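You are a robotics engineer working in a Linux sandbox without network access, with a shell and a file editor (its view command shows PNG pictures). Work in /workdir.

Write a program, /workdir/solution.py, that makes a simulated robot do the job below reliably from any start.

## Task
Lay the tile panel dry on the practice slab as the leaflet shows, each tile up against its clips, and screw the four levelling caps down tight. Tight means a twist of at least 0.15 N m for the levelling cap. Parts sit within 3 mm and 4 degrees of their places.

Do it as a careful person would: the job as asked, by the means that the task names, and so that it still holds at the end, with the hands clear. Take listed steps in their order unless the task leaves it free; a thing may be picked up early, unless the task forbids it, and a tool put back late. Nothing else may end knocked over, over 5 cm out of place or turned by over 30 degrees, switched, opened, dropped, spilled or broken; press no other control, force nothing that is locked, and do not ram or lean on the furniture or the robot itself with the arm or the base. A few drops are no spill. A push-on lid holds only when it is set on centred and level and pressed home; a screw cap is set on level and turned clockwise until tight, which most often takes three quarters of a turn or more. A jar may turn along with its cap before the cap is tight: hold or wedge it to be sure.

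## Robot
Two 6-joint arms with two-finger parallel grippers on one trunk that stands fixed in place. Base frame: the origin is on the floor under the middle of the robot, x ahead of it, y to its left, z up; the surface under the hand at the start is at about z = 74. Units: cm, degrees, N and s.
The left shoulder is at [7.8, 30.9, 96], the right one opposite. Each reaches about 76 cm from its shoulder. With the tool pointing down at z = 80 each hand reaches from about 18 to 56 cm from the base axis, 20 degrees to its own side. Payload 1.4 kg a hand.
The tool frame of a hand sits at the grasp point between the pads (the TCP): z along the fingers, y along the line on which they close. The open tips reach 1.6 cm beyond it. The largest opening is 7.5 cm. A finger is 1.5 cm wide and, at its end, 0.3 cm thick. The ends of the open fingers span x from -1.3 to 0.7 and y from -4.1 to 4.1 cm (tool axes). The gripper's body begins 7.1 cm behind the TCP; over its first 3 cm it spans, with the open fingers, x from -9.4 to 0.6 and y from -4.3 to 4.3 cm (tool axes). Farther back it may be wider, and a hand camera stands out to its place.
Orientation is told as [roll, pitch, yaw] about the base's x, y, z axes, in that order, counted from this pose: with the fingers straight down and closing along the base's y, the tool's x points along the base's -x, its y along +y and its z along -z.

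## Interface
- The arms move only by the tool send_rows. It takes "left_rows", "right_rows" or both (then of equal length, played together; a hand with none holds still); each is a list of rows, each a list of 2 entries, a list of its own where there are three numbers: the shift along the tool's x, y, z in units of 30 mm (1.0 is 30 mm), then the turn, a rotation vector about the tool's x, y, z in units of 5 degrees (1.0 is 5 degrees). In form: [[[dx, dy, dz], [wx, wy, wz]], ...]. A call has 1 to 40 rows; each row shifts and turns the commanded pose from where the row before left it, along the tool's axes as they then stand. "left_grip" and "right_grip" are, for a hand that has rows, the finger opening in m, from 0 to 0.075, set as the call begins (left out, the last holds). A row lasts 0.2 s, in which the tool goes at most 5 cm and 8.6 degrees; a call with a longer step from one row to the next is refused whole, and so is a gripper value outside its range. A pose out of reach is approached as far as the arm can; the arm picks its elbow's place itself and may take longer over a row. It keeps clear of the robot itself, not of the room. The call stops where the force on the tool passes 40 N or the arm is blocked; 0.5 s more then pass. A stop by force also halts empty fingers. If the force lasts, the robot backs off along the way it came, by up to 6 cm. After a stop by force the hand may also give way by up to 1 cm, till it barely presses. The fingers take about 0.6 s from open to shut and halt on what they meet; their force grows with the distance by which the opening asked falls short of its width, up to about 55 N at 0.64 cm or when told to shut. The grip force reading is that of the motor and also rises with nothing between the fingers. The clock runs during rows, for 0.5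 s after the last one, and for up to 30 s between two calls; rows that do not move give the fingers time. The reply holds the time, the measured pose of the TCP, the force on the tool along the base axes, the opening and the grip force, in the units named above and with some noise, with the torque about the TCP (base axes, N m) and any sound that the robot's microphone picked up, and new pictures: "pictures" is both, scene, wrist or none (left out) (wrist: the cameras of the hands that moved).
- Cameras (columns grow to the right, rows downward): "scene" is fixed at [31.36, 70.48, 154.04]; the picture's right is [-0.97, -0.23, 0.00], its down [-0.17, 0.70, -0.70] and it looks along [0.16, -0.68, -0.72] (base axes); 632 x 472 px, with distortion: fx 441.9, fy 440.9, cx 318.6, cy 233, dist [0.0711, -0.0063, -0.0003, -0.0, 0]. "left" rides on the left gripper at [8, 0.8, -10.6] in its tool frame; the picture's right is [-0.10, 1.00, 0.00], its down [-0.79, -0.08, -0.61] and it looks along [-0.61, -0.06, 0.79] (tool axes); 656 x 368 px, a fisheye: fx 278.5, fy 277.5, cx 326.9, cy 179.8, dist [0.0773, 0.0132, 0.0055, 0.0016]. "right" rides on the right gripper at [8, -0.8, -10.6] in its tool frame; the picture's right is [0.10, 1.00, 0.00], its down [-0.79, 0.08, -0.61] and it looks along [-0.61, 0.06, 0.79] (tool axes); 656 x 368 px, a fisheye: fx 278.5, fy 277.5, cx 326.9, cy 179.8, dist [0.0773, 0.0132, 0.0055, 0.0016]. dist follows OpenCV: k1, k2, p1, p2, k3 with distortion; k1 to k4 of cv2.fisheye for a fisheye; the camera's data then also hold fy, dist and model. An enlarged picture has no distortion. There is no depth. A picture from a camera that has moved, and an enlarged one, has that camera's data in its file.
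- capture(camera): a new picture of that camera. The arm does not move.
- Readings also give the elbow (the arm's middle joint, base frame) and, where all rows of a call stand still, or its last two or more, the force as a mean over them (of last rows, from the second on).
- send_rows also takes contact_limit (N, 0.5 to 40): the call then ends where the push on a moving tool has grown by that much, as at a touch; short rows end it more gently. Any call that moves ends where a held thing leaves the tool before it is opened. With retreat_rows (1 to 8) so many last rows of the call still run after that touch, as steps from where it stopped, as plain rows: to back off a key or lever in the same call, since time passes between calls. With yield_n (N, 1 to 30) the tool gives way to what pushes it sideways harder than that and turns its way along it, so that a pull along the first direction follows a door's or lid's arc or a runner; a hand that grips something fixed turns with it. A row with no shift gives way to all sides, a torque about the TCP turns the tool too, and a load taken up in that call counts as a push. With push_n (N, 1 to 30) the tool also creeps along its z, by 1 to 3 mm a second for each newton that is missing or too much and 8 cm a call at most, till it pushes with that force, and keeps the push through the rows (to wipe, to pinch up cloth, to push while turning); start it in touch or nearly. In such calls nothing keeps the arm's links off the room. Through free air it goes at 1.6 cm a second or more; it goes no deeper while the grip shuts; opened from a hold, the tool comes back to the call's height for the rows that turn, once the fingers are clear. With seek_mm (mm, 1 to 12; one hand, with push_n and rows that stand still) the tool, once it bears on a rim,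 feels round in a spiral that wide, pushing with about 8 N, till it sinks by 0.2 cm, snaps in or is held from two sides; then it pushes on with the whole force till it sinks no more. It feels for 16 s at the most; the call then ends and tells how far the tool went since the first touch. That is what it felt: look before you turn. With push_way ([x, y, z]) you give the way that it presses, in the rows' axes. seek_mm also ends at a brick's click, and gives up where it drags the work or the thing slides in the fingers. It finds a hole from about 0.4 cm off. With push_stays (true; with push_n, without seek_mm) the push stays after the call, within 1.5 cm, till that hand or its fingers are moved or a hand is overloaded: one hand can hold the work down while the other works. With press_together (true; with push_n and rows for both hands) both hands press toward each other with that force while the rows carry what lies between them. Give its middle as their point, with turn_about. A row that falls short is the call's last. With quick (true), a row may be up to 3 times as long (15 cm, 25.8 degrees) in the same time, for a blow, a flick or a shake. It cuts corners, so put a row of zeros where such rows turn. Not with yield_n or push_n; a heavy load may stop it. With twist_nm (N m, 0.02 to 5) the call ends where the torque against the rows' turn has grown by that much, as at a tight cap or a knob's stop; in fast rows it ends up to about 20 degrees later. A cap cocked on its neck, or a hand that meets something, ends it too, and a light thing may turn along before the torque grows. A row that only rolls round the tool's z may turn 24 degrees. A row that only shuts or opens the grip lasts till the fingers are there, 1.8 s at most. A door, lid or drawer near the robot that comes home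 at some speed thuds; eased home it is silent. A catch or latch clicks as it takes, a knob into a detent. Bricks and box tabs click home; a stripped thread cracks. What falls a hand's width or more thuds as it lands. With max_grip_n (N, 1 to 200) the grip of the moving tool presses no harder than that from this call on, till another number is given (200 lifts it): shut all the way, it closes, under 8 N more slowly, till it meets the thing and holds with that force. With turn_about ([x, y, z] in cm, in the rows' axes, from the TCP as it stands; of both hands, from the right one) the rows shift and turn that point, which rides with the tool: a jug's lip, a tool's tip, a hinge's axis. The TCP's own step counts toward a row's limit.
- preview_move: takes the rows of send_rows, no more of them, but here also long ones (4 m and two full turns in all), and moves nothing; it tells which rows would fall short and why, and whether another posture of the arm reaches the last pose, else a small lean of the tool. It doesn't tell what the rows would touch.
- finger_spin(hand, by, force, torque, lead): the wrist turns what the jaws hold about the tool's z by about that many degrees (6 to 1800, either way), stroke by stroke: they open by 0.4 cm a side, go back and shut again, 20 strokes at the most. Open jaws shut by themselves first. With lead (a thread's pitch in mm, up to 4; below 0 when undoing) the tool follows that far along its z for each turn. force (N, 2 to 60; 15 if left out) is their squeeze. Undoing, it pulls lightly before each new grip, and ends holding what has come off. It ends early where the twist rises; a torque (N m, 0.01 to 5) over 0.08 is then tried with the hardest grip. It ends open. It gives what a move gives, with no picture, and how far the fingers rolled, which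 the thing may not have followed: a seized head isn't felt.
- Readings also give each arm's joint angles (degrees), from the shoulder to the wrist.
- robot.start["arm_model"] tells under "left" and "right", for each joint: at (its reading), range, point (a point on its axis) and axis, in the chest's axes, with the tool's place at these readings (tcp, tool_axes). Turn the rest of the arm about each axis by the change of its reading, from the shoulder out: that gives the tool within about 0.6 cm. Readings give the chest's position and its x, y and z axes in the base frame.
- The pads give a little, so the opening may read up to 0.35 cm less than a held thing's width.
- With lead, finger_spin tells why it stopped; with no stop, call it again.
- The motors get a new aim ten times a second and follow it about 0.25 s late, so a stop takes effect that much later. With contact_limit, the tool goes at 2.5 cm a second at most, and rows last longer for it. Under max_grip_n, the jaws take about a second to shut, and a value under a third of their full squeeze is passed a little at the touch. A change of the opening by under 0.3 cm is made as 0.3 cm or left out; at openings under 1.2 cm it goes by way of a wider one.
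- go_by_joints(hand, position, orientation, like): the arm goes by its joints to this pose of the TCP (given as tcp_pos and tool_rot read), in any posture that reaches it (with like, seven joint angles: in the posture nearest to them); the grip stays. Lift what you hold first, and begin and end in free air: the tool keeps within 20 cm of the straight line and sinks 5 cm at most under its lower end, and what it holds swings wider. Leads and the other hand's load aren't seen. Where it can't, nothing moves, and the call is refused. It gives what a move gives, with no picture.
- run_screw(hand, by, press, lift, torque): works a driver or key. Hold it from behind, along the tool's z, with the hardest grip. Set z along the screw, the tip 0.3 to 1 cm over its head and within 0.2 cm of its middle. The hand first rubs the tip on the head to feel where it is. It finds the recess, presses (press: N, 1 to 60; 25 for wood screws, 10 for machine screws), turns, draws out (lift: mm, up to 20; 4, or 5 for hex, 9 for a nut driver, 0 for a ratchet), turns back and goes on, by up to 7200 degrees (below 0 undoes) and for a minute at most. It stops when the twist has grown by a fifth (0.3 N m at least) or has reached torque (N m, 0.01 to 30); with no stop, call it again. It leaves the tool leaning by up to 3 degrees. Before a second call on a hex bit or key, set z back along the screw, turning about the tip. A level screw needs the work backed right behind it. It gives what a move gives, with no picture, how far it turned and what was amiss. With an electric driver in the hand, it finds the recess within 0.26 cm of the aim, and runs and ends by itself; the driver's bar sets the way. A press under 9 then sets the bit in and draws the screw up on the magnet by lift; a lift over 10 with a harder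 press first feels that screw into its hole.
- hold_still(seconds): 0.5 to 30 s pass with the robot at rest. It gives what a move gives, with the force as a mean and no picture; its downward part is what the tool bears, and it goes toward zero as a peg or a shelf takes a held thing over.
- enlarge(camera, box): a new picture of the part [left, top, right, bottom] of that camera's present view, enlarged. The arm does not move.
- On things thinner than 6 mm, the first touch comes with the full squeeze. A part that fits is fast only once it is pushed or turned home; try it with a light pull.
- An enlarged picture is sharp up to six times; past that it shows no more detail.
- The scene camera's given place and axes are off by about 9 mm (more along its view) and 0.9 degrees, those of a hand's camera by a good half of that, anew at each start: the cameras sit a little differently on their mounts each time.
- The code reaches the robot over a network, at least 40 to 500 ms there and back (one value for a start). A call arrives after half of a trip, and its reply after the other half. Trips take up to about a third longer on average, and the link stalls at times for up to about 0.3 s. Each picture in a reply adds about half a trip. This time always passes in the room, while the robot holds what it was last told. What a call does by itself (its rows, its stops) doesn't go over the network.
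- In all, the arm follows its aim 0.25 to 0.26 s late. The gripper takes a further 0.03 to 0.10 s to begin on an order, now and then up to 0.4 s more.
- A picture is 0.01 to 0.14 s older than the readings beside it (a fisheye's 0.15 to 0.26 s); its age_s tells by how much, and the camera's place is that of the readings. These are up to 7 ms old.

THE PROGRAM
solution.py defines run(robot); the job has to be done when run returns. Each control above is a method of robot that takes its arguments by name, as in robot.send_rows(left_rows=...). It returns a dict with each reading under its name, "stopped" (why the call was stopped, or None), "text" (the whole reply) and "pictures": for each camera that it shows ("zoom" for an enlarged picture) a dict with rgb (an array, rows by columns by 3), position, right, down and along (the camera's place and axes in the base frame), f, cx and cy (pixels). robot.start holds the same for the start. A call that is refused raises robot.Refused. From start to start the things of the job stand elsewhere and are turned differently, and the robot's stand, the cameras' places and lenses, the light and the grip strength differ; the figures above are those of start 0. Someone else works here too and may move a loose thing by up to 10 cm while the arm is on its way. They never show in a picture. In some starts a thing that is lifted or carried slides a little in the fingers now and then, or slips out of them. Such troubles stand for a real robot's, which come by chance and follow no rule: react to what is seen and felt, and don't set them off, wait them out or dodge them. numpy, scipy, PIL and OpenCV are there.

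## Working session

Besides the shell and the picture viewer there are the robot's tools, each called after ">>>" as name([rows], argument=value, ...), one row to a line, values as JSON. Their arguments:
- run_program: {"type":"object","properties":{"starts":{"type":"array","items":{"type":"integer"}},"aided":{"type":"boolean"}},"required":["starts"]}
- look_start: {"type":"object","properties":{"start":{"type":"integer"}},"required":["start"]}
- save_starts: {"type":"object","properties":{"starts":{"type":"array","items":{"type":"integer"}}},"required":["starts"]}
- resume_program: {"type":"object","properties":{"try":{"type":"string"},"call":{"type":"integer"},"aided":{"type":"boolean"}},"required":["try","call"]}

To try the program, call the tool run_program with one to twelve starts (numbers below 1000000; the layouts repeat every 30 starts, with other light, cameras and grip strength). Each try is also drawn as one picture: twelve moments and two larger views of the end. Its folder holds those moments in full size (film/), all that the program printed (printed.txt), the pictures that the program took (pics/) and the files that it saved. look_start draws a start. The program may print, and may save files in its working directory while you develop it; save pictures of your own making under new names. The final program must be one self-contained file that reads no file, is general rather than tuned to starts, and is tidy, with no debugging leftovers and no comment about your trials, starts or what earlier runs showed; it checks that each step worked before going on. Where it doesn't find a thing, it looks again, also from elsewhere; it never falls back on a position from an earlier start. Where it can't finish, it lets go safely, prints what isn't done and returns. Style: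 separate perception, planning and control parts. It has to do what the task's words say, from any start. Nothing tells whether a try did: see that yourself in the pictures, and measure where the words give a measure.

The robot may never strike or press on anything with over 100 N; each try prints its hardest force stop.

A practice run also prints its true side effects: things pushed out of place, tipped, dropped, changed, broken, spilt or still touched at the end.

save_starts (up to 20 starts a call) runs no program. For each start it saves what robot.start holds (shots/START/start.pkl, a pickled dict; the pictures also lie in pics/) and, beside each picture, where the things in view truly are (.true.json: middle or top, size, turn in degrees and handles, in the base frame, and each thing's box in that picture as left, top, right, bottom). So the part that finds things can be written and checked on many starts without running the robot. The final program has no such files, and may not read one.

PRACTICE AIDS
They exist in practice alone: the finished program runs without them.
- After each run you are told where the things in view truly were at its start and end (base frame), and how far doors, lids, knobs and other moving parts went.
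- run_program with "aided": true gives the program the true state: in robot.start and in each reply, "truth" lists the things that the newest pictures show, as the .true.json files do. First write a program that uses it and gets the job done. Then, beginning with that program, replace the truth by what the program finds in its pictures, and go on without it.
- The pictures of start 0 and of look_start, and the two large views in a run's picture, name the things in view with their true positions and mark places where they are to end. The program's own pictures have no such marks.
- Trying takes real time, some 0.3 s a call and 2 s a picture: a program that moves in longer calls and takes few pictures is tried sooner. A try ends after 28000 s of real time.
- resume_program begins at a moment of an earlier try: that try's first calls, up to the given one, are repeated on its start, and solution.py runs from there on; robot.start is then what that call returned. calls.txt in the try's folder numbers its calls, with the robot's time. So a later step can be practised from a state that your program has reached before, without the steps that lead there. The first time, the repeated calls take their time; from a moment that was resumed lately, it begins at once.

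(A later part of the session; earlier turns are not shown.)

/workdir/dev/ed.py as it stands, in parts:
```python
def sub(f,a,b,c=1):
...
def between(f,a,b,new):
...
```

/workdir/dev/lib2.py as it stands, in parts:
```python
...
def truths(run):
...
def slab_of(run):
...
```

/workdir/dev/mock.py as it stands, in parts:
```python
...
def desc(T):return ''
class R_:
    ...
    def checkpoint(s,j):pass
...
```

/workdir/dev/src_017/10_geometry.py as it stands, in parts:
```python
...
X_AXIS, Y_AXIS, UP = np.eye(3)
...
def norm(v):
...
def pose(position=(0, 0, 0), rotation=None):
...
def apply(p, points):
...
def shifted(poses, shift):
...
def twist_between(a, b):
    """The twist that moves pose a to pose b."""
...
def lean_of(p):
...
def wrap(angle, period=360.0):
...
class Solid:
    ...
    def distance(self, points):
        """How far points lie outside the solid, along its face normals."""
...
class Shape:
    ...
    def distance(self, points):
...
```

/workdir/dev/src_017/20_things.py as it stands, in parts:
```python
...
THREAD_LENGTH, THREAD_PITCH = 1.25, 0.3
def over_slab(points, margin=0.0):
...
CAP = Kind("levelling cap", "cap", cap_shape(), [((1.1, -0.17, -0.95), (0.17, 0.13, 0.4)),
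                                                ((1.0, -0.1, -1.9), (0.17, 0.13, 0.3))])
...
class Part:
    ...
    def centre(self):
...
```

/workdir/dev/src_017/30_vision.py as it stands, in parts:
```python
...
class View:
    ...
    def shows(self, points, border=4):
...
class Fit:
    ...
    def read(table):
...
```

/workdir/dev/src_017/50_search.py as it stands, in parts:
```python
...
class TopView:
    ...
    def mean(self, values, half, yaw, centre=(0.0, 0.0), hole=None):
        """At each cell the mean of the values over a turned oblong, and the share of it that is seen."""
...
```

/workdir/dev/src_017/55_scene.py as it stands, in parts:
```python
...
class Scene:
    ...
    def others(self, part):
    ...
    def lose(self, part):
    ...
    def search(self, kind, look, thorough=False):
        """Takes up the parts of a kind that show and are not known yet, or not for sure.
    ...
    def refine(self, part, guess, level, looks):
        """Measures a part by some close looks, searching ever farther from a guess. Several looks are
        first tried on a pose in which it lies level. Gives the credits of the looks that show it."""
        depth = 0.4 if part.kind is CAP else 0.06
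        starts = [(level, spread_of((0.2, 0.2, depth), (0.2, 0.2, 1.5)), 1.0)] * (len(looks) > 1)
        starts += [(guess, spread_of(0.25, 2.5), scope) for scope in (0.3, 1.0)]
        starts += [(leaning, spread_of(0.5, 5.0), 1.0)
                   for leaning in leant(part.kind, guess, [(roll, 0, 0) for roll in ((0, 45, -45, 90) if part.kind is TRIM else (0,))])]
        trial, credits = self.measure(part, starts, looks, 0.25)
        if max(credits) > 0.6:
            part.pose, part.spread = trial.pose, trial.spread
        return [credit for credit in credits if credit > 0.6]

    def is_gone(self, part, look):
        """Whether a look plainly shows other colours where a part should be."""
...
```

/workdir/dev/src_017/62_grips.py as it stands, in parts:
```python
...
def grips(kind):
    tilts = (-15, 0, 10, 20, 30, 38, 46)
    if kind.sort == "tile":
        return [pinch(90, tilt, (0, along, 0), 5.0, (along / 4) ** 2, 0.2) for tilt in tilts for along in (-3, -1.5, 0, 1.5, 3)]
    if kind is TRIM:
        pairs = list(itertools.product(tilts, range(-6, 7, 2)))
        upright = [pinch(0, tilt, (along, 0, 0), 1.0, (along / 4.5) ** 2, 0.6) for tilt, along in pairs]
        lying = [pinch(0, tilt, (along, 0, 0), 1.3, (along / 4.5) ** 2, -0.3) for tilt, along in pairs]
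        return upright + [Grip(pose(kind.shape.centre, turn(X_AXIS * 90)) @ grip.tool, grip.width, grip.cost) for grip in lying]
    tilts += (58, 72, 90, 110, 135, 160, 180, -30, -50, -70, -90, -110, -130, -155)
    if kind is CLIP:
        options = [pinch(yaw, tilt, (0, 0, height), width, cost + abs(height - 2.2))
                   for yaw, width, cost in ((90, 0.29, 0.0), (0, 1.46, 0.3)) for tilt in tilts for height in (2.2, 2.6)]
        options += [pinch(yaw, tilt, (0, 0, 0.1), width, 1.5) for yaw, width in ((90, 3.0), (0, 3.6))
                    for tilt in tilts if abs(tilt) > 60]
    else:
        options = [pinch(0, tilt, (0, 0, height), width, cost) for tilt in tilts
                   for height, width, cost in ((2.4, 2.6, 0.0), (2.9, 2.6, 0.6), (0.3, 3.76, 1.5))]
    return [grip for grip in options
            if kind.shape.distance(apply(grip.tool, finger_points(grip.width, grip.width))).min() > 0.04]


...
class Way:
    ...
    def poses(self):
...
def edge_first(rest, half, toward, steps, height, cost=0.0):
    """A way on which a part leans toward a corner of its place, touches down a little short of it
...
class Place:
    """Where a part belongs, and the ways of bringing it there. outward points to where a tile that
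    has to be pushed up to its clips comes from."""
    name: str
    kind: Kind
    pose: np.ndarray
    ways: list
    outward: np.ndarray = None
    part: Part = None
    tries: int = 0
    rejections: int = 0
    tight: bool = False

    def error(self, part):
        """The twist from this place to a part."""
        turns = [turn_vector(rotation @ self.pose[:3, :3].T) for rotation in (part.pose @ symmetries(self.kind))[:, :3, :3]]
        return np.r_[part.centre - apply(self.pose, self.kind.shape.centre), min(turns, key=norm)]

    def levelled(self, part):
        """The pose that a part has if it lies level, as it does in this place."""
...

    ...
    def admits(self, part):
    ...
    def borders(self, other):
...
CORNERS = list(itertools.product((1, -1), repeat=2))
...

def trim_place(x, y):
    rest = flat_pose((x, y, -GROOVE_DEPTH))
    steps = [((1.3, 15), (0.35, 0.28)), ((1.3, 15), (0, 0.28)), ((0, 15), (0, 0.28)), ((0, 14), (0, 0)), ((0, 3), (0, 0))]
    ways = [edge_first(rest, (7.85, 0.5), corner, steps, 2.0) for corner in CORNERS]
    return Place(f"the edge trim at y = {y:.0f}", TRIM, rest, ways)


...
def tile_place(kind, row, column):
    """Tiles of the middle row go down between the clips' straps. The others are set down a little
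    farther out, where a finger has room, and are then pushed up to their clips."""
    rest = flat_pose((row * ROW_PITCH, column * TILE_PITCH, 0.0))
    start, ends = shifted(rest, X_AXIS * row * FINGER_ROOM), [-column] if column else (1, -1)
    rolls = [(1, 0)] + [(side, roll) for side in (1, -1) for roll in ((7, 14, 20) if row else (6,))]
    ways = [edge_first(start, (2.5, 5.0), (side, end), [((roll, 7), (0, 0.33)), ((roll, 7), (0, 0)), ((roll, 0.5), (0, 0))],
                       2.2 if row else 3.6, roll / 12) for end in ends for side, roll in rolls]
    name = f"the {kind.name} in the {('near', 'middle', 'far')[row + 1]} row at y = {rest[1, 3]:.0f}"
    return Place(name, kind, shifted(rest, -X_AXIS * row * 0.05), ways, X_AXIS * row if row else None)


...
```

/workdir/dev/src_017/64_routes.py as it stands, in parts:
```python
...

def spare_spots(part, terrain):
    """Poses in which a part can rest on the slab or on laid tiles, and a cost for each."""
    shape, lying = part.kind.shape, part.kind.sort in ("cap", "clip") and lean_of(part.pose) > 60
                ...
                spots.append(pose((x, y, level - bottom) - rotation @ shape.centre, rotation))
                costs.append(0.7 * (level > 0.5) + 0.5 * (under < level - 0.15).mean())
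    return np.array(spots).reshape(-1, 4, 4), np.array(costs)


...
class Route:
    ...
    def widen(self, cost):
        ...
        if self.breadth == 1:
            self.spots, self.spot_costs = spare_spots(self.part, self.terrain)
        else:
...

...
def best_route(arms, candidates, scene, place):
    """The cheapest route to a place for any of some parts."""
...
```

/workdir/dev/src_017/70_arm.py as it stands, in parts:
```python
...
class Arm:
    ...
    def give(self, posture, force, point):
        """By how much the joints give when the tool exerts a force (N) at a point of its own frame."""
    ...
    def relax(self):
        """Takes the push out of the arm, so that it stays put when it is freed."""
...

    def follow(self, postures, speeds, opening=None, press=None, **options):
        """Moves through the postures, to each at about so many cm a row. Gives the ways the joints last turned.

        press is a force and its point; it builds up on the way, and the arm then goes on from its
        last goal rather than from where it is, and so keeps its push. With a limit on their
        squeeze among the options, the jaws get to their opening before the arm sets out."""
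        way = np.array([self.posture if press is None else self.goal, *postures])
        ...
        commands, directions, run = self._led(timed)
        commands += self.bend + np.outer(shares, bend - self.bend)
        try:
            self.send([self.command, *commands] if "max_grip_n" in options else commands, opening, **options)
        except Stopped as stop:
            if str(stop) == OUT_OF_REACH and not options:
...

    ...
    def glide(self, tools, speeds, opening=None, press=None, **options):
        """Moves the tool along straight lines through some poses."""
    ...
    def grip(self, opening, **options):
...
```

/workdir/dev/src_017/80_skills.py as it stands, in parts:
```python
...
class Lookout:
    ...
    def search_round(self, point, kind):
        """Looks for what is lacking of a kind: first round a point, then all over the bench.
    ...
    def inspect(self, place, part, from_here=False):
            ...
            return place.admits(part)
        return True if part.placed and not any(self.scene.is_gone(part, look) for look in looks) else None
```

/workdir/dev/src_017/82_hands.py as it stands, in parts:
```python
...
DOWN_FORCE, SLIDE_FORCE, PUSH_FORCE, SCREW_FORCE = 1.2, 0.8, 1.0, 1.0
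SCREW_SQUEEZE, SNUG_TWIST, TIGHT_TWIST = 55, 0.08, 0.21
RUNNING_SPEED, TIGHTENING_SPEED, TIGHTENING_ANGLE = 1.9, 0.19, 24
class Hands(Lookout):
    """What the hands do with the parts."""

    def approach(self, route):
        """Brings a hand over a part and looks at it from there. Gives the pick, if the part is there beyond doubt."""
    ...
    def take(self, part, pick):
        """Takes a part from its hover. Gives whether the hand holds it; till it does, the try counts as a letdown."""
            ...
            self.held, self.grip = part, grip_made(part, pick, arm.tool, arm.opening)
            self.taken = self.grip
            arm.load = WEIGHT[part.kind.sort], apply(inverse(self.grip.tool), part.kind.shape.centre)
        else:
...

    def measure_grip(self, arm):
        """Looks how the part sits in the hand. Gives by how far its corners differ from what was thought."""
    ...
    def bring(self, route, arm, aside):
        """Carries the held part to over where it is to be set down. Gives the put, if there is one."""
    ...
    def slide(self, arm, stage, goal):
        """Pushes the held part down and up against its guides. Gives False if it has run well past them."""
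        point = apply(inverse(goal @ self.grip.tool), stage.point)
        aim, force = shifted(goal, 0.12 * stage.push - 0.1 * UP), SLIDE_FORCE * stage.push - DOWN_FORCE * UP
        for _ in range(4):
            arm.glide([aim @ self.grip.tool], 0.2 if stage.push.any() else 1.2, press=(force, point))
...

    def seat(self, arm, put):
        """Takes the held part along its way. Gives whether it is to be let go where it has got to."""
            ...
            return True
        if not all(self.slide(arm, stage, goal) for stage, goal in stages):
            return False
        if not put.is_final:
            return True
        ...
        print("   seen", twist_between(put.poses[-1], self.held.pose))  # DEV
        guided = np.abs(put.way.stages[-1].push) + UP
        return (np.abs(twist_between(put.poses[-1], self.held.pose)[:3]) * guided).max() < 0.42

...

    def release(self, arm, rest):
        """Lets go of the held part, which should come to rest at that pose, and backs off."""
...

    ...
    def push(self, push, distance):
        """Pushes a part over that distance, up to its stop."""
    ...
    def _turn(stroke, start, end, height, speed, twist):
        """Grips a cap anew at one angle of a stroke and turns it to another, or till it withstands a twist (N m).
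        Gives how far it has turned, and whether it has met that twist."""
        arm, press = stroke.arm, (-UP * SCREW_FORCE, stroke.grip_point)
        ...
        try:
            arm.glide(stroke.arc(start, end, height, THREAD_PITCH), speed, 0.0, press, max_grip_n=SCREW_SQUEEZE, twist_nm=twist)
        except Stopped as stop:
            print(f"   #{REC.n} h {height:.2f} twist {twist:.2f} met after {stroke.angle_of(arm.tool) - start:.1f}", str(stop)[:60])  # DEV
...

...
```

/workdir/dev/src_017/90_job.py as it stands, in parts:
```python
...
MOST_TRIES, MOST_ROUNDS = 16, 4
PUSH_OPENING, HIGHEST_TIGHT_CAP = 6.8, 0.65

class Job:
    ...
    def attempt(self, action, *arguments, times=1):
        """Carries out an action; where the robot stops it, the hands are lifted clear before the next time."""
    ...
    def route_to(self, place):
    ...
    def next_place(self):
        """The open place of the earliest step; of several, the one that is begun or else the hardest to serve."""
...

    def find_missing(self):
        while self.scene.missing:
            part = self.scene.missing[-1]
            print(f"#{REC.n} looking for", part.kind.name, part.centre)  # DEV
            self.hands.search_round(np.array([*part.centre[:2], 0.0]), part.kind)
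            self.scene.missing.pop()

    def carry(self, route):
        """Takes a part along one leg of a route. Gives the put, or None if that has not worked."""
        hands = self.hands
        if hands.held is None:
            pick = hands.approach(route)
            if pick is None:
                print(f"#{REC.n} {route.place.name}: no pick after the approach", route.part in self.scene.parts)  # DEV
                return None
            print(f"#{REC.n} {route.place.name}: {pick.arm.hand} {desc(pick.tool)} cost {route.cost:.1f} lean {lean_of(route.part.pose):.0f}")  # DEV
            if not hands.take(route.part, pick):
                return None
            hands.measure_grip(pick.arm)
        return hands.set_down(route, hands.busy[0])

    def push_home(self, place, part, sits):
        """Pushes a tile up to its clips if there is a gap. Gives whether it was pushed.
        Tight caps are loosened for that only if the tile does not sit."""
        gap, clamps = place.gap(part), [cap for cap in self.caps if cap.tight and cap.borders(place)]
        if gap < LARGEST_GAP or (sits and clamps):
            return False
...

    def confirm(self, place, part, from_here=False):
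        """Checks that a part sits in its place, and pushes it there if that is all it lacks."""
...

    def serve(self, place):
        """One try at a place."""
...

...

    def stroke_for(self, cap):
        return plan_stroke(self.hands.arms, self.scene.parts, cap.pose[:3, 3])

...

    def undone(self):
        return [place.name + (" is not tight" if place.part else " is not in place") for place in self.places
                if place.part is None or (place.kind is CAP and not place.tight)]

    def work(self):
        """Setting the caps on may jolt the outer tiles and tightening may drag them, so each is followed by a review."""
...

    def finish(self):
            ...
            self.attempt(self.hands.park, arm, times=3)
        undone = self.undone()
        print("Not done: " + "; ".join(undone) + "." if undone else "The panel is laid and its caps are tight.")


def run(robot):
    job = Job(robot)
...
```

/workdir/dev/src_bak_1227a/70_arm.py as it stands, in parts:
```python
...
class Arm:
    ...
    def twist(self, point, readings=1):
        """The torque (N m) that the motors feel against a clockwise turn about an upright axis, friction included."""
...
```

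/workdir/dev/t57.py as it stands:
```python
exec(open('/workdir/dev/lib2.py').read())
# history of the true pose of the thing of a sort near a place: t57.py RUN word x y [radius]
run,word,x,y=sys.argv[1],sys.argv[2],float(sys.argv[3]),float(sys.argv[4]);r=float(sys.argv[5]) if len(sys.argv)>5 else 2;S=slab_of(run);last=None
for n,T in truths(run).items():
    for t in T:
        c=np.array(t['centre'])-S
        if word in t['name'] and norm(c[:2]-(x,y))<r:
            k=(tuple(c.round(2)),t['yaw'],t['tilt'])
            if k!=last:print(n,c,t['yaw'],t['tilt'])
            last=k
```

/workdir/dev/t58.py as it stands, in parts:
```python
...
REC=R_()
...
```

```bash
cd /workdir/dev; sed -n '/^#793 tighten/,/^#83[0-9]/p' ../runs/017_start59/log.txt | cut -c1-150 | head -24; python3 t57.py 017_start59 clip 2.7 -5.2 1.5 | tail -22; python3 tx.py 017_start59 794 806 | cut -c1-220
```

```text
#793 tighten the cap at x = 3, y = -5: right 130 [ 2.8 -5.7  4. ] yaw100 t46 r0 cost 1.7 h 1.25
   #800 h 1.25 twist 0.08 Mz 0.06 w 2.55 [-0.05  0.06 -0.2  -0.08  0.46  0.45]
   #803 h 1.14 twist 0.08 Mz 0.09 w 2.55 [ 0.   -0.01 -0.14  0.01  0.25  0.36]
   #805 h 1.03 twist 0.08 Mz 0.12 w 2.58 [ 0.02 -0.02 -0.16  0.01  0.24  0.46]
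   #807 h 0.92 twist 0.08 Mz 0.09 w 2.58 [ 0.14 -0.11  0.02 -0.41  0.37  0.46]
   #810 h 0.82 twist 0.08 Mz 0.11 w 2.55 [ 0.01  0.   -0.1  -0.11  0.14  0.44]
   #812 h 0.71 twist 0.08 Mz 0.09 w 2.55 [ 0.04 -0.08  0.   -0.5   0.39  0.25]
   #814 h 0.60 twist 0.08 Mz 0.09 w 2.58 [-0.02  0.01 -0.08 -0.19  0.35  0.48]
   #817 h 0.49 twist 0.08 Mz 0.07 w 2.58 [ 0.02 -0.06 -0.06 -0.14  0.31  0.39]
   #819 h 0.38 twist 0.08 Mz 0.12 w 2.55 [ 0.04 -0.12  0.08 -0.29  0.16  1.02]
   #821 h 0.27 twist 0.08 Mz 0.13 w 2.55 [ 0.06 -0.06 -0.03 -0.13  0.26  0.19]
   #824 h 0.17 twist 0.08 Mz 0.33 w 2.58 [-0.06  0.01 -0.05 -1.06  0.71  1.8 ]
   #828 h 0.06 twist 0.08 met after 0.9 stopped in row 4 (right hand): the torque grew by the amount
   #831 h 0.06 twist 0.21 met after 8.6 stopped in row 18 (right hand): the torque grew by the amoun
   #834 h 0.06 twist 0.21 met after 2.8 stopped in row 11 (right hand): the torque grew by the amoun
   #840 inspect None [0.85] [-0.12 -0.17  0.3  -0.62 -0.03  0.1 ] sd [0.04 0.04 0.04 0.46 0.48 2.4 ] True True
-- #840 t 1840 real 4227 cpu 125
#840 review the edge trim at y = -16
   #843 inspect -80 [0.76] [ 0.47  0.   -0.62  0.65  0.39 -0.12] sd [0.02 0.04 0.06 2.36 0.39 0.1 ] False True
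   #846 inspect 0 [0.89] [ 0.12 -0.39 -0.05  1.12 -1.77 -0.11] sd [0.02 0.05 0.16 2.46 1.29 0.15] False True
   #849 inspect -45 [0.77 0.69 0.89] [ 0.03 -0.07  0.26 35.03  1.03 -0.33] sd [0.01 0.02 0.04 1.48 0.29 0.16] False True
#849 NOT SEATED the edge trim at y = -16 False
#849 review the white tile in the middle row at y = -10
   #852 inspect -80 [0.96] [-0.05 -0.17  0.37 -0.28  0.09  1.62] sd [0.02 0.03 0.08 0.46 1.55 0.2 ] False False
810 [ 2.7 -5.1  1.3] 88.0 0
811 [ 2.7 -5.2  1.3] 90.0 0
812 [ 2.7 -5.2  1.3] 88.0 1
813 [ 2.7 -5.2  1.3] 90.0 0
814 [ 2.7 -5.2  1.3] 88.0 1
815 [ 2.7 -5.2  1.3] 90.0 0
817 [ 2.7 -5.2  1.3] 88.0 1
818 [ 2.7 -5.2  1.3] 90.0 0
819 [ 2.7 -5.2  1.4] 88.0 1
820 [ 2.8 -5.2  1.3] 90.0 3
821 [ 2.7 -5.2  1.4] 88.0 0
822 [ 2.8 -5.2  1.4] 90.0 4
824 [ 2.7 -5.2  1.5] 87.0 1
827 [ 2.6 -5.2  1.6] 86.0 1
829 [ 2.6 -5.2  1.5] 87.0 1
830 [ 2.6 -5.2  1.6] 85.0 1
833 [ 2.6 -5.2  1.6] 84.0 1
908 [ 2.7 -5.2  1.6] 85.0 1
919 [ 2.7 -5.2  1.5] 87.0 0
920 [ 2.7 -5.2  1.5] 88.0 1
921 [ 2.7 -5.2  1.4] 89.0 5
930 [ 2.7 -5.1  1.4] 90.0 4
794 send left 16 {} t 1638.6 q [-24.7   4.1 104.6  71.4  89.8 -24.7] F [6.6, 1.8, 2.3] M [0.11, 0.02, 0.05] w 7.51 
795 go_b right 0 {} t 1639.4 q [-24.9   3.7 105.8  71.1  90.3 -24.8] F [-3.8, 1.4, -2.3] M [0.0, 0.02, 0.02] w 7.48 
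796 send right 20 {'right_grip': 0.037} t 1644.1 q [ 22.3  60.   49.2  57.1  44.8 -70.3] F [-9.5, -3.9, -0.1] M [-0.16, 0.08, -0.09] w 3.68 
797 send right 1 {'pictures': 'wrist'} t 1644.9 q [ 22.3  60.   49.2  56.9  44.7 -70.3] F [-9.9, -3.7, -0.3] M [-0.16, 0.08, -0.1] w 3.68 
798 send right 8 {} t 1647.3 q [ 21.8  61.7  53.   52.1  44.6 -70.9] F [1.4, 1.5, 2.5] M [-0.13, 0.08, -0.05] w 3.68 
799 send right 3 {'max_grip_n': 55, 'right_grip': 0.037} t 1648.5 q [ 21.8  61.9  53.1  51.9  44.6 -70.8] F [-1.2, -0.5, 3.6] M [-0.09, -0.03, 0.0] w 3.68 
800 send right 22 {'max_grip_n': 55, 'twist_nm': 0.08, 'right_grip': 0.0} t 1656.5 q [ 41.6  56.6  63.7  39.9 132.3  66.3] F [-7.4, -8.6, 2.7] M [0.08, 0.0, 0.06] w 2.55 
801 send right 22 {'max_grip_n': 55, 'right_grip': 0.037} t 1661.8 q [ 21.9  61.9  53.1  50.6  44.8 -69.6] F [-11.9, -2.3, 0.5] M [-0.03, -0.05, -0.08] w 3.74 
802 go_b right 0 {} t 1662.6 q [ 21.9  61.9  53.1  51.6  44.8 -70.5] F [-10.2, -2.4, 0.5] M [-0.1, -0.06, -0.09] w 3.74 
803 send right 22 {'max_grip_n': 55, 'twist_nm': 0.08, 'right_grip': 0.0} t 1670.2 q [ 41.6  56.4  64.1  39.4 132.4  66.3] F [-7.1, -8.4, 2.4] M [0.07, 0.0, 0.09] w 2.55 
804 send right 22 {'max_grip_n': 55, 'right_grip': 0.037} t 1675.9 q [ 22.   61.7  53.8  50.   44.8 -69.5] F [-12.9, -1.7, 0.8] M [-0.06, -0.08, -0.08] w 3.74 
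805 send right 22 {'max_grip_n': 55, 'twist_nm': 0.08, 'right_grip': 0.0} t 1682.7 q [ 41.5  56.5  64.3  39.  132.3  66.1] F [-6.1, -9.1, 1.6] M [0.09, -0.02, 0.12] w 2.58 
806 send right 22 {'max_grip_n': 55, 'right_grip': 0.037} t 1688.4 q [ 22.1  62.6  51.9  50.8  44.6 -69.3] F [-10.9, -3.5, 0.9] M [-0.09, -0.09, -0.03] w 3.68 
```

```bash
cd /workdir/dev; cat > t62.py <<'E'
exec(open('/workdir/dev/lib2.py').read())
# per run: greatest rise and twist of each clip once the caps are being tightened
import re
for run in sorted(glob.glob(f'/workdir/runs/{sys.argv[1]}_*')):
    run=os.path.basename(run);TR=truths(run);S=slab_of(run);log=open(f'/workdir/runs/{run}/log.txt').read();m=re.search(r'#(\d+) tighten',log)
    if not m:continue
    o={}
    for n,T in TR.items():
        if n>int(m[1]):
            for t in T:
                if 'clip' in t['name']:
                    c=np.array(t['centre'])-S;k=(int(np.sign(c[0])),int(np.sign(c[1])));o.setdefault(k,[]).append((c[2],abs(wrap(t['yaw'],90)),t['tilt']))
    print(run,'  '.join('z %.1f/%.1f yaw %d/%d tilt %d'%(np.max(v,0)[0],v[-1][0],np.max(v,0)[1],v[-1][1],np.max(v,0)[2]) for v in o.values()))
E
python3 t62.py 017
```

```text
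017_start30 z 1.4/1.3 yaw 3/1 tilt 1  z 1.3/1.3 yaw 3/2 tilt 1  z 1.3/1.3 yaw 3/1 tilt 0  z 1.3/1.3 yaw 3/3 tilt 1
017_start32 z 1.3/1.3 yaw 3/3 tilt 1  z 1.3/1.3 yaw 3/1 tilt 1  z 1.3/1.3 yaw 3/1 tilt 1  z 1.3/1.3 yaw 4/2 tilt 1
017_start34 z 1.3/1.3 yaw 3/3 tilt 1  z 1.3/1.3 yaw 3/2 tilt 1  z 1.3/1.3 yaw 2/1 tilt 1  z 1.3/1.3 yaw 3/2 tilt 0
017_start37 z 1.3/1.3 yaw 3/2 tilt 0  z 1.3/1.3 yaw 2/2 tilt 1  z 1.4/1.3 yaw 3/1 tilt 1  z 1.3/1.3 yaw 3/1 tilt 0
017_start39 z 1.3/1.3 yaw 3/1 tilt 1  z 1.3/1.3 yaw 3/1 tilt 1  z 1.3/1.3 yaw 3/3 tilt 1  z 1.3/1.3 yaw 3/2 tilt 1
017_start40 z 1.3/1.3 yaw 3/1 tilt 1  z 1.3/1.3 yaw 3/2 tilt 1  z 1.4/1.3 yaw 3/1 tilt 1  z 1.3/1.3 yaw 3/3 tilt 1
017_start48 z 1.3/1.3 yaw 3/2 tilt 1  z 1.3/1.3 yaw 2/2 tilt 1  z 1.3/1.3 yaw 3/1 tilt 1  z 1.3/1.3 yaw 4/1 tilt 0
017_start49 z 1.3/1.3 yaw 2/2 tilt 0  z 1.3/1.3 yaw 3/3 tilt 1  z 1.3/1.3 yaw 3/2 tilt 1  z 1.3/1.3 yaw 3/2 tilt 1
017_start50 z 1.3/1.3 yaw 3/2 tilt 1  z 1.3/1.3 yaw 3/2 tilt 1  z 1.3/1.3 yaw 3/1 tilt 1  z 1.3/1.3 yaw 2/1 tilt 1
017_start55 z 1.3/1.3 yaw 3/2 tilt 1  z 1.3/1.3 yaw 3/2 tilt 1  z 1.3/1.3 yaw 3/2 tilt 1  z 1.3/1.3 yaw 3/2 tilt 1
017_start59 z 1.6/1.4 yaw 6/0 tilt 5  z 1.5/1.5 yaw 3/0 tilt 1  z 1.4/1.3 yaw 4/0 tilt 3  z 1.6/1.6 yaw 12/9 tilt 1
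```

```bash
cd /workdir/dev; cat > e_a.py <<'E'
from ed import *
# grips: finer tilts, trims lean inward, unguided tile ways
sub('62_grips.py','tilts += (58, 72, 90, 110, 135, 160, 180, -30, -50, -70, -90, -110, -130, -155)','tilts += (58, 72, 90, 110, 122, 128, 134, 140, 160, 180, -30, -40, -50, -70, -90, -110, -130, -155)')
sub('62_grips.py','''def trim_place(x, y):
    rest''','''def trim_place(x, y):
    """A trim comes in from the outer side of its groove, where no tile can be in its way."""
    rest''')
sub('62_grips.py','steps, 2.0) for corner in CORNERS]','steps, 2.0) for corner in CORNERS if corner[1] * y < 0]')
sub('62_grips.py','''    farther out, where a finger has room, and are then pushed up to their clips."""''','''    farther out, where a finger has room, and are then pushed up to their clips.
    A tile whose inner edge is raised has no guide to slide against."""''')
between('62_grips.py','''    ways = [edge_first(start, (2.5, 5.0)''','''    name = f"the {kind.name} in''','''    ways = []
    for end, (side, roll) in itertools.product(ends, rolls):
        steps = [((roll, 7), (0, 0.33)), ((roll, 7), (0, 0)), ((roll, 0.5), (0, 0))]
        if side == row and roll:
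            steps = [((roll, 0), (0, 0.04))] * 2
        ways.append(edge_first(start, (2.5, 5.0), (side, end), steps, 2.2 if row else 3.6, roll / 12 + 0.3 * (len(steps) < 3)))
''')
sub('62_grips.py','''    has to be pushed up to its clips comes from."""''','''    has to be pushed up to its clips comes from. It is faulty if its part seems amiss and can't be put right."""''')
sub('62_grips.py','''    tight: bool = False
''','''    tight: bool = False
    faulty: bool = False
''')
# routes: spare spots keep clear of loose parts
sub('64_routes.py','''def spare_spots(part, terrain):
    """Poses in which a part can rest on the slab or on laid tiles, and a cost for each."""''','''def spare_spots(part, terrain, loose):
    """Poses in which a part can rest on the slab or on laid tiles, and a cost for each.
    They had better keep clear of some loose parts."""''')
sub('64_routes.py','''                costs.append(0.7 * (level > 0.5) + 0.5 * (under < level - 0.15).mean())''','''                near = any(other.distance(skin + (x, y, level)).min() < 3 for other in loose)
                costs.append(0.7 * (level > 0.5) + 0.5 * (under < level - 0.15).mean() + 4 * near)''')
sub('64_routes.py','''            self.spots, self.spot_costs = spare_spots(self.part, self.terrain)''','''            loose = [other for other in self.scene.others(self.part) if not other.placed and over_slab(other.centre)]
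            self.spots, self.spot_costs = spare_spots(self.part, self.terrain, loose)''')
# scene
sub('55_scene.py','''searching ever farther from a guess. Several looks are
        first tried on a pose in which it lies level. Gives''','''searching ever farther from a guess. With several looks,
        or if it has sat in its place, a pose in which it lies level is tried first. Gives''')
sub('55_scene.py','1.0)] * (len(looks) > 1)','1.0)] * (len(looks) > 1 or part.placed)')
sub('80_skills.py','''        return True if part.placed and not any(self.scene.is_gone(part, look) for look in looks) else None''','''        gone = 2 * sum(self.scene.is_gone(part, look) for look in looks) > len(looks)
        return True if part.placed and not gone else None''')
# arm: surge
sub('70_arm.py','def follow(self, postures, speeds, opening=None, press=None, **options):','def follow(self, postures, speeds, opening=None, press=None, surge=0.0, **options):')
sub('70_arm.py','''and so keeps its push. With a limit on their
        squeeze among the options, the jaws get to their opening before the arm sets out."""''','''and so keeps its push. Between the first rows and
        the last it presses harder by surge times that force. With a limit on their squeeze among the
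        options, the jaws get to their opening before the arm sets out."""''')
sub('70_arm.py','''        commands += self.bend + np.outer(shares, bend - self.bend)
''','''        commands += self.bend + np.outer(shares, bend - self.bend)
        for i in range(1, count if surge else 0):
            commands[i] += surge * min(i, count - i, 2) / 2 * self.give(timed[i], *press)
''')
sub('82_hands.py','''        Gives how far it has turned, and whether it has met that twist."""''','''        The hand bears down, so that the cap does not pull its clip out of the pocket.
        Gives how far it has turned, and whether it has met that twist."""''')
sub('82_hands.py','''speed, 0.0, press, max_grip_n=SCREW_SQUEEZE, twist_nm=twist)''','''speed, 0.0, press,
                      surge=2.0 * (speed > TIGHTENING_SPEED), max_grip_n=SCREW_SQUEEZE, twist_nm=twist)''')
# hands: deeper after an overrun; setting aside
sub('82_hands.py','''    """What the hands do with the parts."""
''','''    """What the hands do with the parts. overruns counts how often the held part has missed its guides."""

    overruns = 0
''')
sub('82_hands.py','''            self.taken = self.grip
            arm.load''','''            self.taken, self.overruns = self.grip, 0
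            arm.load''')
sub('82_hands.py','''Gives False if it has run well past them."""''','''Gives False if it has run well past them;
        it may then sit higher in the hand than it seems, and is aimed lower the next time."""''')
sub('82_hands.py','''        aim, force = shifted(goal, 0.12 * stage.push - 0.1 * UP), SLIDE_FORCE * stage.push - DOWN_FORCE * UP
''','''        aim = shifted(goal, 0.12 * stage.push - (0.1 + 0.3 * min(self.overruns, 2)) * UP)
        force = SLIDE_FORCE * stage.push - DOWN_FORCE * UP
''')
sub('82_hands.py','''        if not all(self.slide(arm, stage, goal) for stage, goal in stages):
            return False''','''        if not all(self.slide(arm, stage, goal) for stage, goal in stages):
            self.overruns += 1
            return False''')
between('82_hands.py','''        guided = np.abs(put.way''','''    def release(''','''        miss = twist_between(put.poses[-1], self.held.pose)[:3]
        return max(*np.abs(miss * put.way.stages[-1].push), miss[2]) < 0.42

    def set_down(self, route, arm, tries):
        """Carries the held part on and lets go of it; after that many tries at its place, on a spare spot.
        Gives the put, or None if the part is still held."""
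        for aside in [False] * tries + [True] * 2:
            put = self.bring(route, arm, aside)
            if put is None:
                continue
            print(f"  #{REC.n} put", put.is_final, desc(put.poses[-1] @ self.grip.tool), round(put.cost, 1), put.way.stages[-1].push)  # DEV
            if self.seat(arm, put):
                self.release(arm, put.way.rest)
                return put
            arm.relax()
            arm.glide([shifted(arm.tool, UP * put.way.height)], 0.5)
        return None

''')
# job
between('90_job.py','''    def find_missing(self):''','''    def push_home(''','''    def find_missing(self):
        """Looks for the parts that are not where they were, and checks what they may have fallen on."""
        while self.scene.missing and self.hands.held is None:
            part = self.scene.missing[-1]
            print(f"#{REC.n} looking for", part.kind.name, part.centre)  # DEV
            point = np.array([*part.centre[:2], 0.0])
            self.hands.search_round(point, part.kind)
            self.scene.missing.remove(part)
            self.review([place for place in self.places if norm(place.pose[:3, 3] - point) < FALL_RANGE])

    def carry(self, route, tries=3):
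        """Takes a part along one leg of a route; with no tries at its place, aside.
        Gives the put, or None if that has not worked."""
        hands = self.hands
        if hands.held is None:
            pick = hands.approach(route)
            if pick is None:
                print(f"#{REC.n} {route.place.name}: no pick after the approach", route.part in self.scene.parts)  # DEV
                return None
            print(f"#{REC.n} {route.place.name}: {pick.arm.hand} {desc(pick.tool)} cost {route.cost:.1f} lean {lean_of(route.part.pose):.0f}")  # DEV
            if not hands.take(route.part, pick):
                return None
            hands.measure_grip(pick.arm)
        return hands.set_down(route, hands.busy[0], tries)

''')
between('90_job.py','''    def serve(self, place):''','''    def stroke_for(''','''    def is_clamped(self, place, part):
        """Whether a part lies about at its place, where it is screwed on or has a cap over it."""
        error = place.error(part)
        if place.kind is CAP:
            return norm(error[:2]) < 1 and error[2] < THREAD_LENGTH - 0.35
        return norm(error[:2]) < 2 and any(cap.part and cap.borders(place) for cap in self.caps)

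    def clearing_route(self, part):
        """A route for a loose part that keeps the fingers from another one, if there is such a part."""
        skin = apply(part.pose, part.kind.shape.skin[0])
        for other, place in itertools.product(self.scene.others(part), self.places):
            if not other.placed and place.part is None and place.kind is other.kind and other.distance(skin).min() < 1.5:
                route = best_route(self.hands.arms, [other], self.scene, place)
                if not self.is_clamped(place, other) and route.pick() is not None:
                    return route
        return None

    def get_at(self, place, part):
        """Deals with a part that can't be taken: clears the way to it, or else looks at it again."""
        print(f"#{REC.n} no pick for", place.name, part.centre, lean_of(part.pose))  # DEV
        if not self.is_clamped(place, part) and (route := self.clearing_route(part)) is not None:
            self.carry(route, 0)
        elif norm(place.error(part)[:3]) > 2:
            self.scene.lose(part)
        elif place.rejections < 4:
            self.confirm(place, part)
        else:
            place.part, place.faulty, part.placed = part, True, True

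    def serve(self, place):
        """One try at a place."""
        route = self.route_to(place)
        if route is None:
            print(f"#{REC.n} no part for", place.name)  # DEV
            if not self.hands.search_round(place.pose[:3, 3], place.kind):
                place.tries += MOST_TRIES // 3
            return
        part, free_hand = route.part, self.hands.held is None
        if free_hand and place.admits(part):
            self.confirm(place, part)
        elif free_hand and (self.is_clamped(place, part) or route.pick() is None):
            self.get_at(place, part)
        elif (put := self.carry(route)) is not None and put.is_final:
            self.confirm(place, part, True)

    def is_hemmed_in(self, place):
        """A clip under a tile, and a tile between two others, can't move and hardly shows."""
        tiles = sum(other.part is not None and other.kind.sort == "tile" and other.borders(place) for other in self.places)
        return tiles >= {"clip": 1, "tile": 2}.get(place.kind.sort, math.inf)

    def review(self, places):
        """Checks that parts still sit in their places."""
        for place in sorted(places, key=lambda place: place.pose[1, 3] * -self.hands.busy[0].side):
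            if place.part is not None and not place.faulty and not self.is_hemmed_in(place):
                print(f"#{REC.n} review", place.name)  # DEV
                self.attempt(self.confirm, place, place.part, times=3)

    def lay(self):
        """Fills the open places. Gives whether it has filled them all."""
        while True:
            self.attempt(self.find_missing, times=3)
            place = self.next_place()
            if place is None or place.tries >= MOST_TRIES:
                return place is None
            REC.checkpoint(self)  # DEV
            place.tries += 1
            self.attempt(self.serve, place)
            if place.part is None and place.tries % 4 == 0 and self.hands.held is None:
                self.review([other for other in self.places if other.borders(place)])

''')
between('90_job.py','''    def undone(self):''','''    def work(self):''','''    def undone(self):
        return [place for place in self.places if place.part is None or (place.kind is CAP and not place.tight)]

''')
between('90_job.py','''        undone = self.undone()
        print("Not done''','''def run(robot)''','''        faults = [place.name + (" is not tight" if place.part else " is not in place") for place in self.undone()]
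        faults += [place.name + " does not seem to sit well" for place in self.places if place.faulty]
        print("Not done: " + "; ".join(faults) + "." if faults else "The panel is laid and its caps are tight.")


''')
sub('90_job.py','PUSH_OPENING, HIGHEST_TIGHT_CAP = 6.8, 0.65','PUSH_OPENING, HIGHEST_TIGHT_CAP, FALL_RANGE = 6.8, 0.65, 13.0')
E
python3 e_a.py; ./mk.sh; (python3 mock.py 3 1 & python3 mock.py 6 2; wait) 2>&1 | tail; python3 t58.py 36 | head -8
```

```text
2849 ../solution.py
              ~~~~~^^^^^^^^^^^^^^^^^^^^^^^^^^
  File "/workdir/dev/src/64_routes.py", line 113, in __init__
    self.direct = self.remaining = np.array([self._to_place(*hold)[0].min() for hold in self.holds])
                                             ~~~~~~~~~~~~~~^^^^^^^
  File "/workdir/dev/src/64_routes.py", line 134, in _to_place
    tools = np.array([way.poses for way in ways])[:, None] @ (self.turns @ grip.tool)[:, None]
            ~~~~~~~~^^^^^^^^^^^^^^^^^^^^^^^^^^^^^
ValueError: setting an array element with a sequence. The requested array has an inhomogeneous shape after 1 dimensions. The detected shape was (7,) + inhomogeneous part.
3 calls 280 robot s 563 cpu 27 {'nudge': 1, 'unanch': 3, 'miss': 1, 'misseat': 1} BAD ['the green tile in the far row at y = 10', 'the white tile in the far row at y = 0', 'the green tile in the far row at y = -10', 'the green tile in the near row at y = 10', 'the white tile in the near row at y = 0', 'the green tile in the near row at y = -10', 'the cap at x = 3, y = 5', 'the cap at x = 3, y = -5', 'the cap at x = -3, y = 5', 'the cap at x = -3, y = -5'] caps [np.float64(48.0), np.float64(48.0), np.float64(48.0), np.float64(48.0)] ['   #280 inspect None [0.9] [0. 0. 0. 0. 0. 0.] sd [0.03 0.03 0.03 0.2  0.2  0.2 ] True True', '']
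6 calls 650 robot s 1317 cpu 44 {'refused': 2, 'force': 5, 'refused2': 1, 'nudge': 3, 'noslab': 2, 'unanch': 16, 'miss': 2, 'slip': 4, 'misseat': 7} BAD ['the white tile in the middle row at y = 10', 'the green tile in the far row at y = 10', 'the white tile in the far row at y = 0', 'the green tile in the far row at y = -10', 'the green tile in the near row at y = 10', 'the white tile in the near row at y = 0', 'the green tile in the near row at y = -10', 'the cap at x = 3, y = 5', 'the cap at x = 3, y = -5', 'the cap at x = -3, y = 5', 'the cap at x = -3, y = -5'] caps [np.float64(48.0), np.float64(48.0), np.float64(48.0), np.float64(48.0)] ['row at y = -10 is not in place; the cap at x = 3, y = 5 is not in place; the cap at x = 3, y = -5 is not in place; the cap at x = -3, y = 5 is not in place; the cap at x = -3, y = -5 is not in place.', '']
[[ 0.17  0.01  0.99 17.2 ]
 [ 0.99 -0.   -0.17 21.4 ]
 [ 0.    1.   -0.01 -0.28]
 [ 0.    0.    0.    1.  ]] [18.88 21.12 -0.29]
0.8 spare 6.2 zz -0.65 [16.9 21.5  0.2] yaw-10 t50 r0 [ 3.42 78.24 39.4  16.61 85.86 -4.63] 3.76
14.3 spare 11.6 zz -0.63 [16.9 21.3  0.2] yaw-10 t47 r15 [  7.14  77.02  43.4   12.43  98.21 -13.75] 3.76
14.6 spare -6.2 zz -0.63 [16.9 21.6  0.2] yaw-9 t47 r-15 [-0.26 82.21 32.32 20.14 73.48  4.41] 3.76
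41.0 spare 39.0 zz -0.34 [16.8 21.5 -0. ] yaw-9 t65 r-15 [  0.14  72.21  70.05 -28.24  76.57  10.29] 3.76
```

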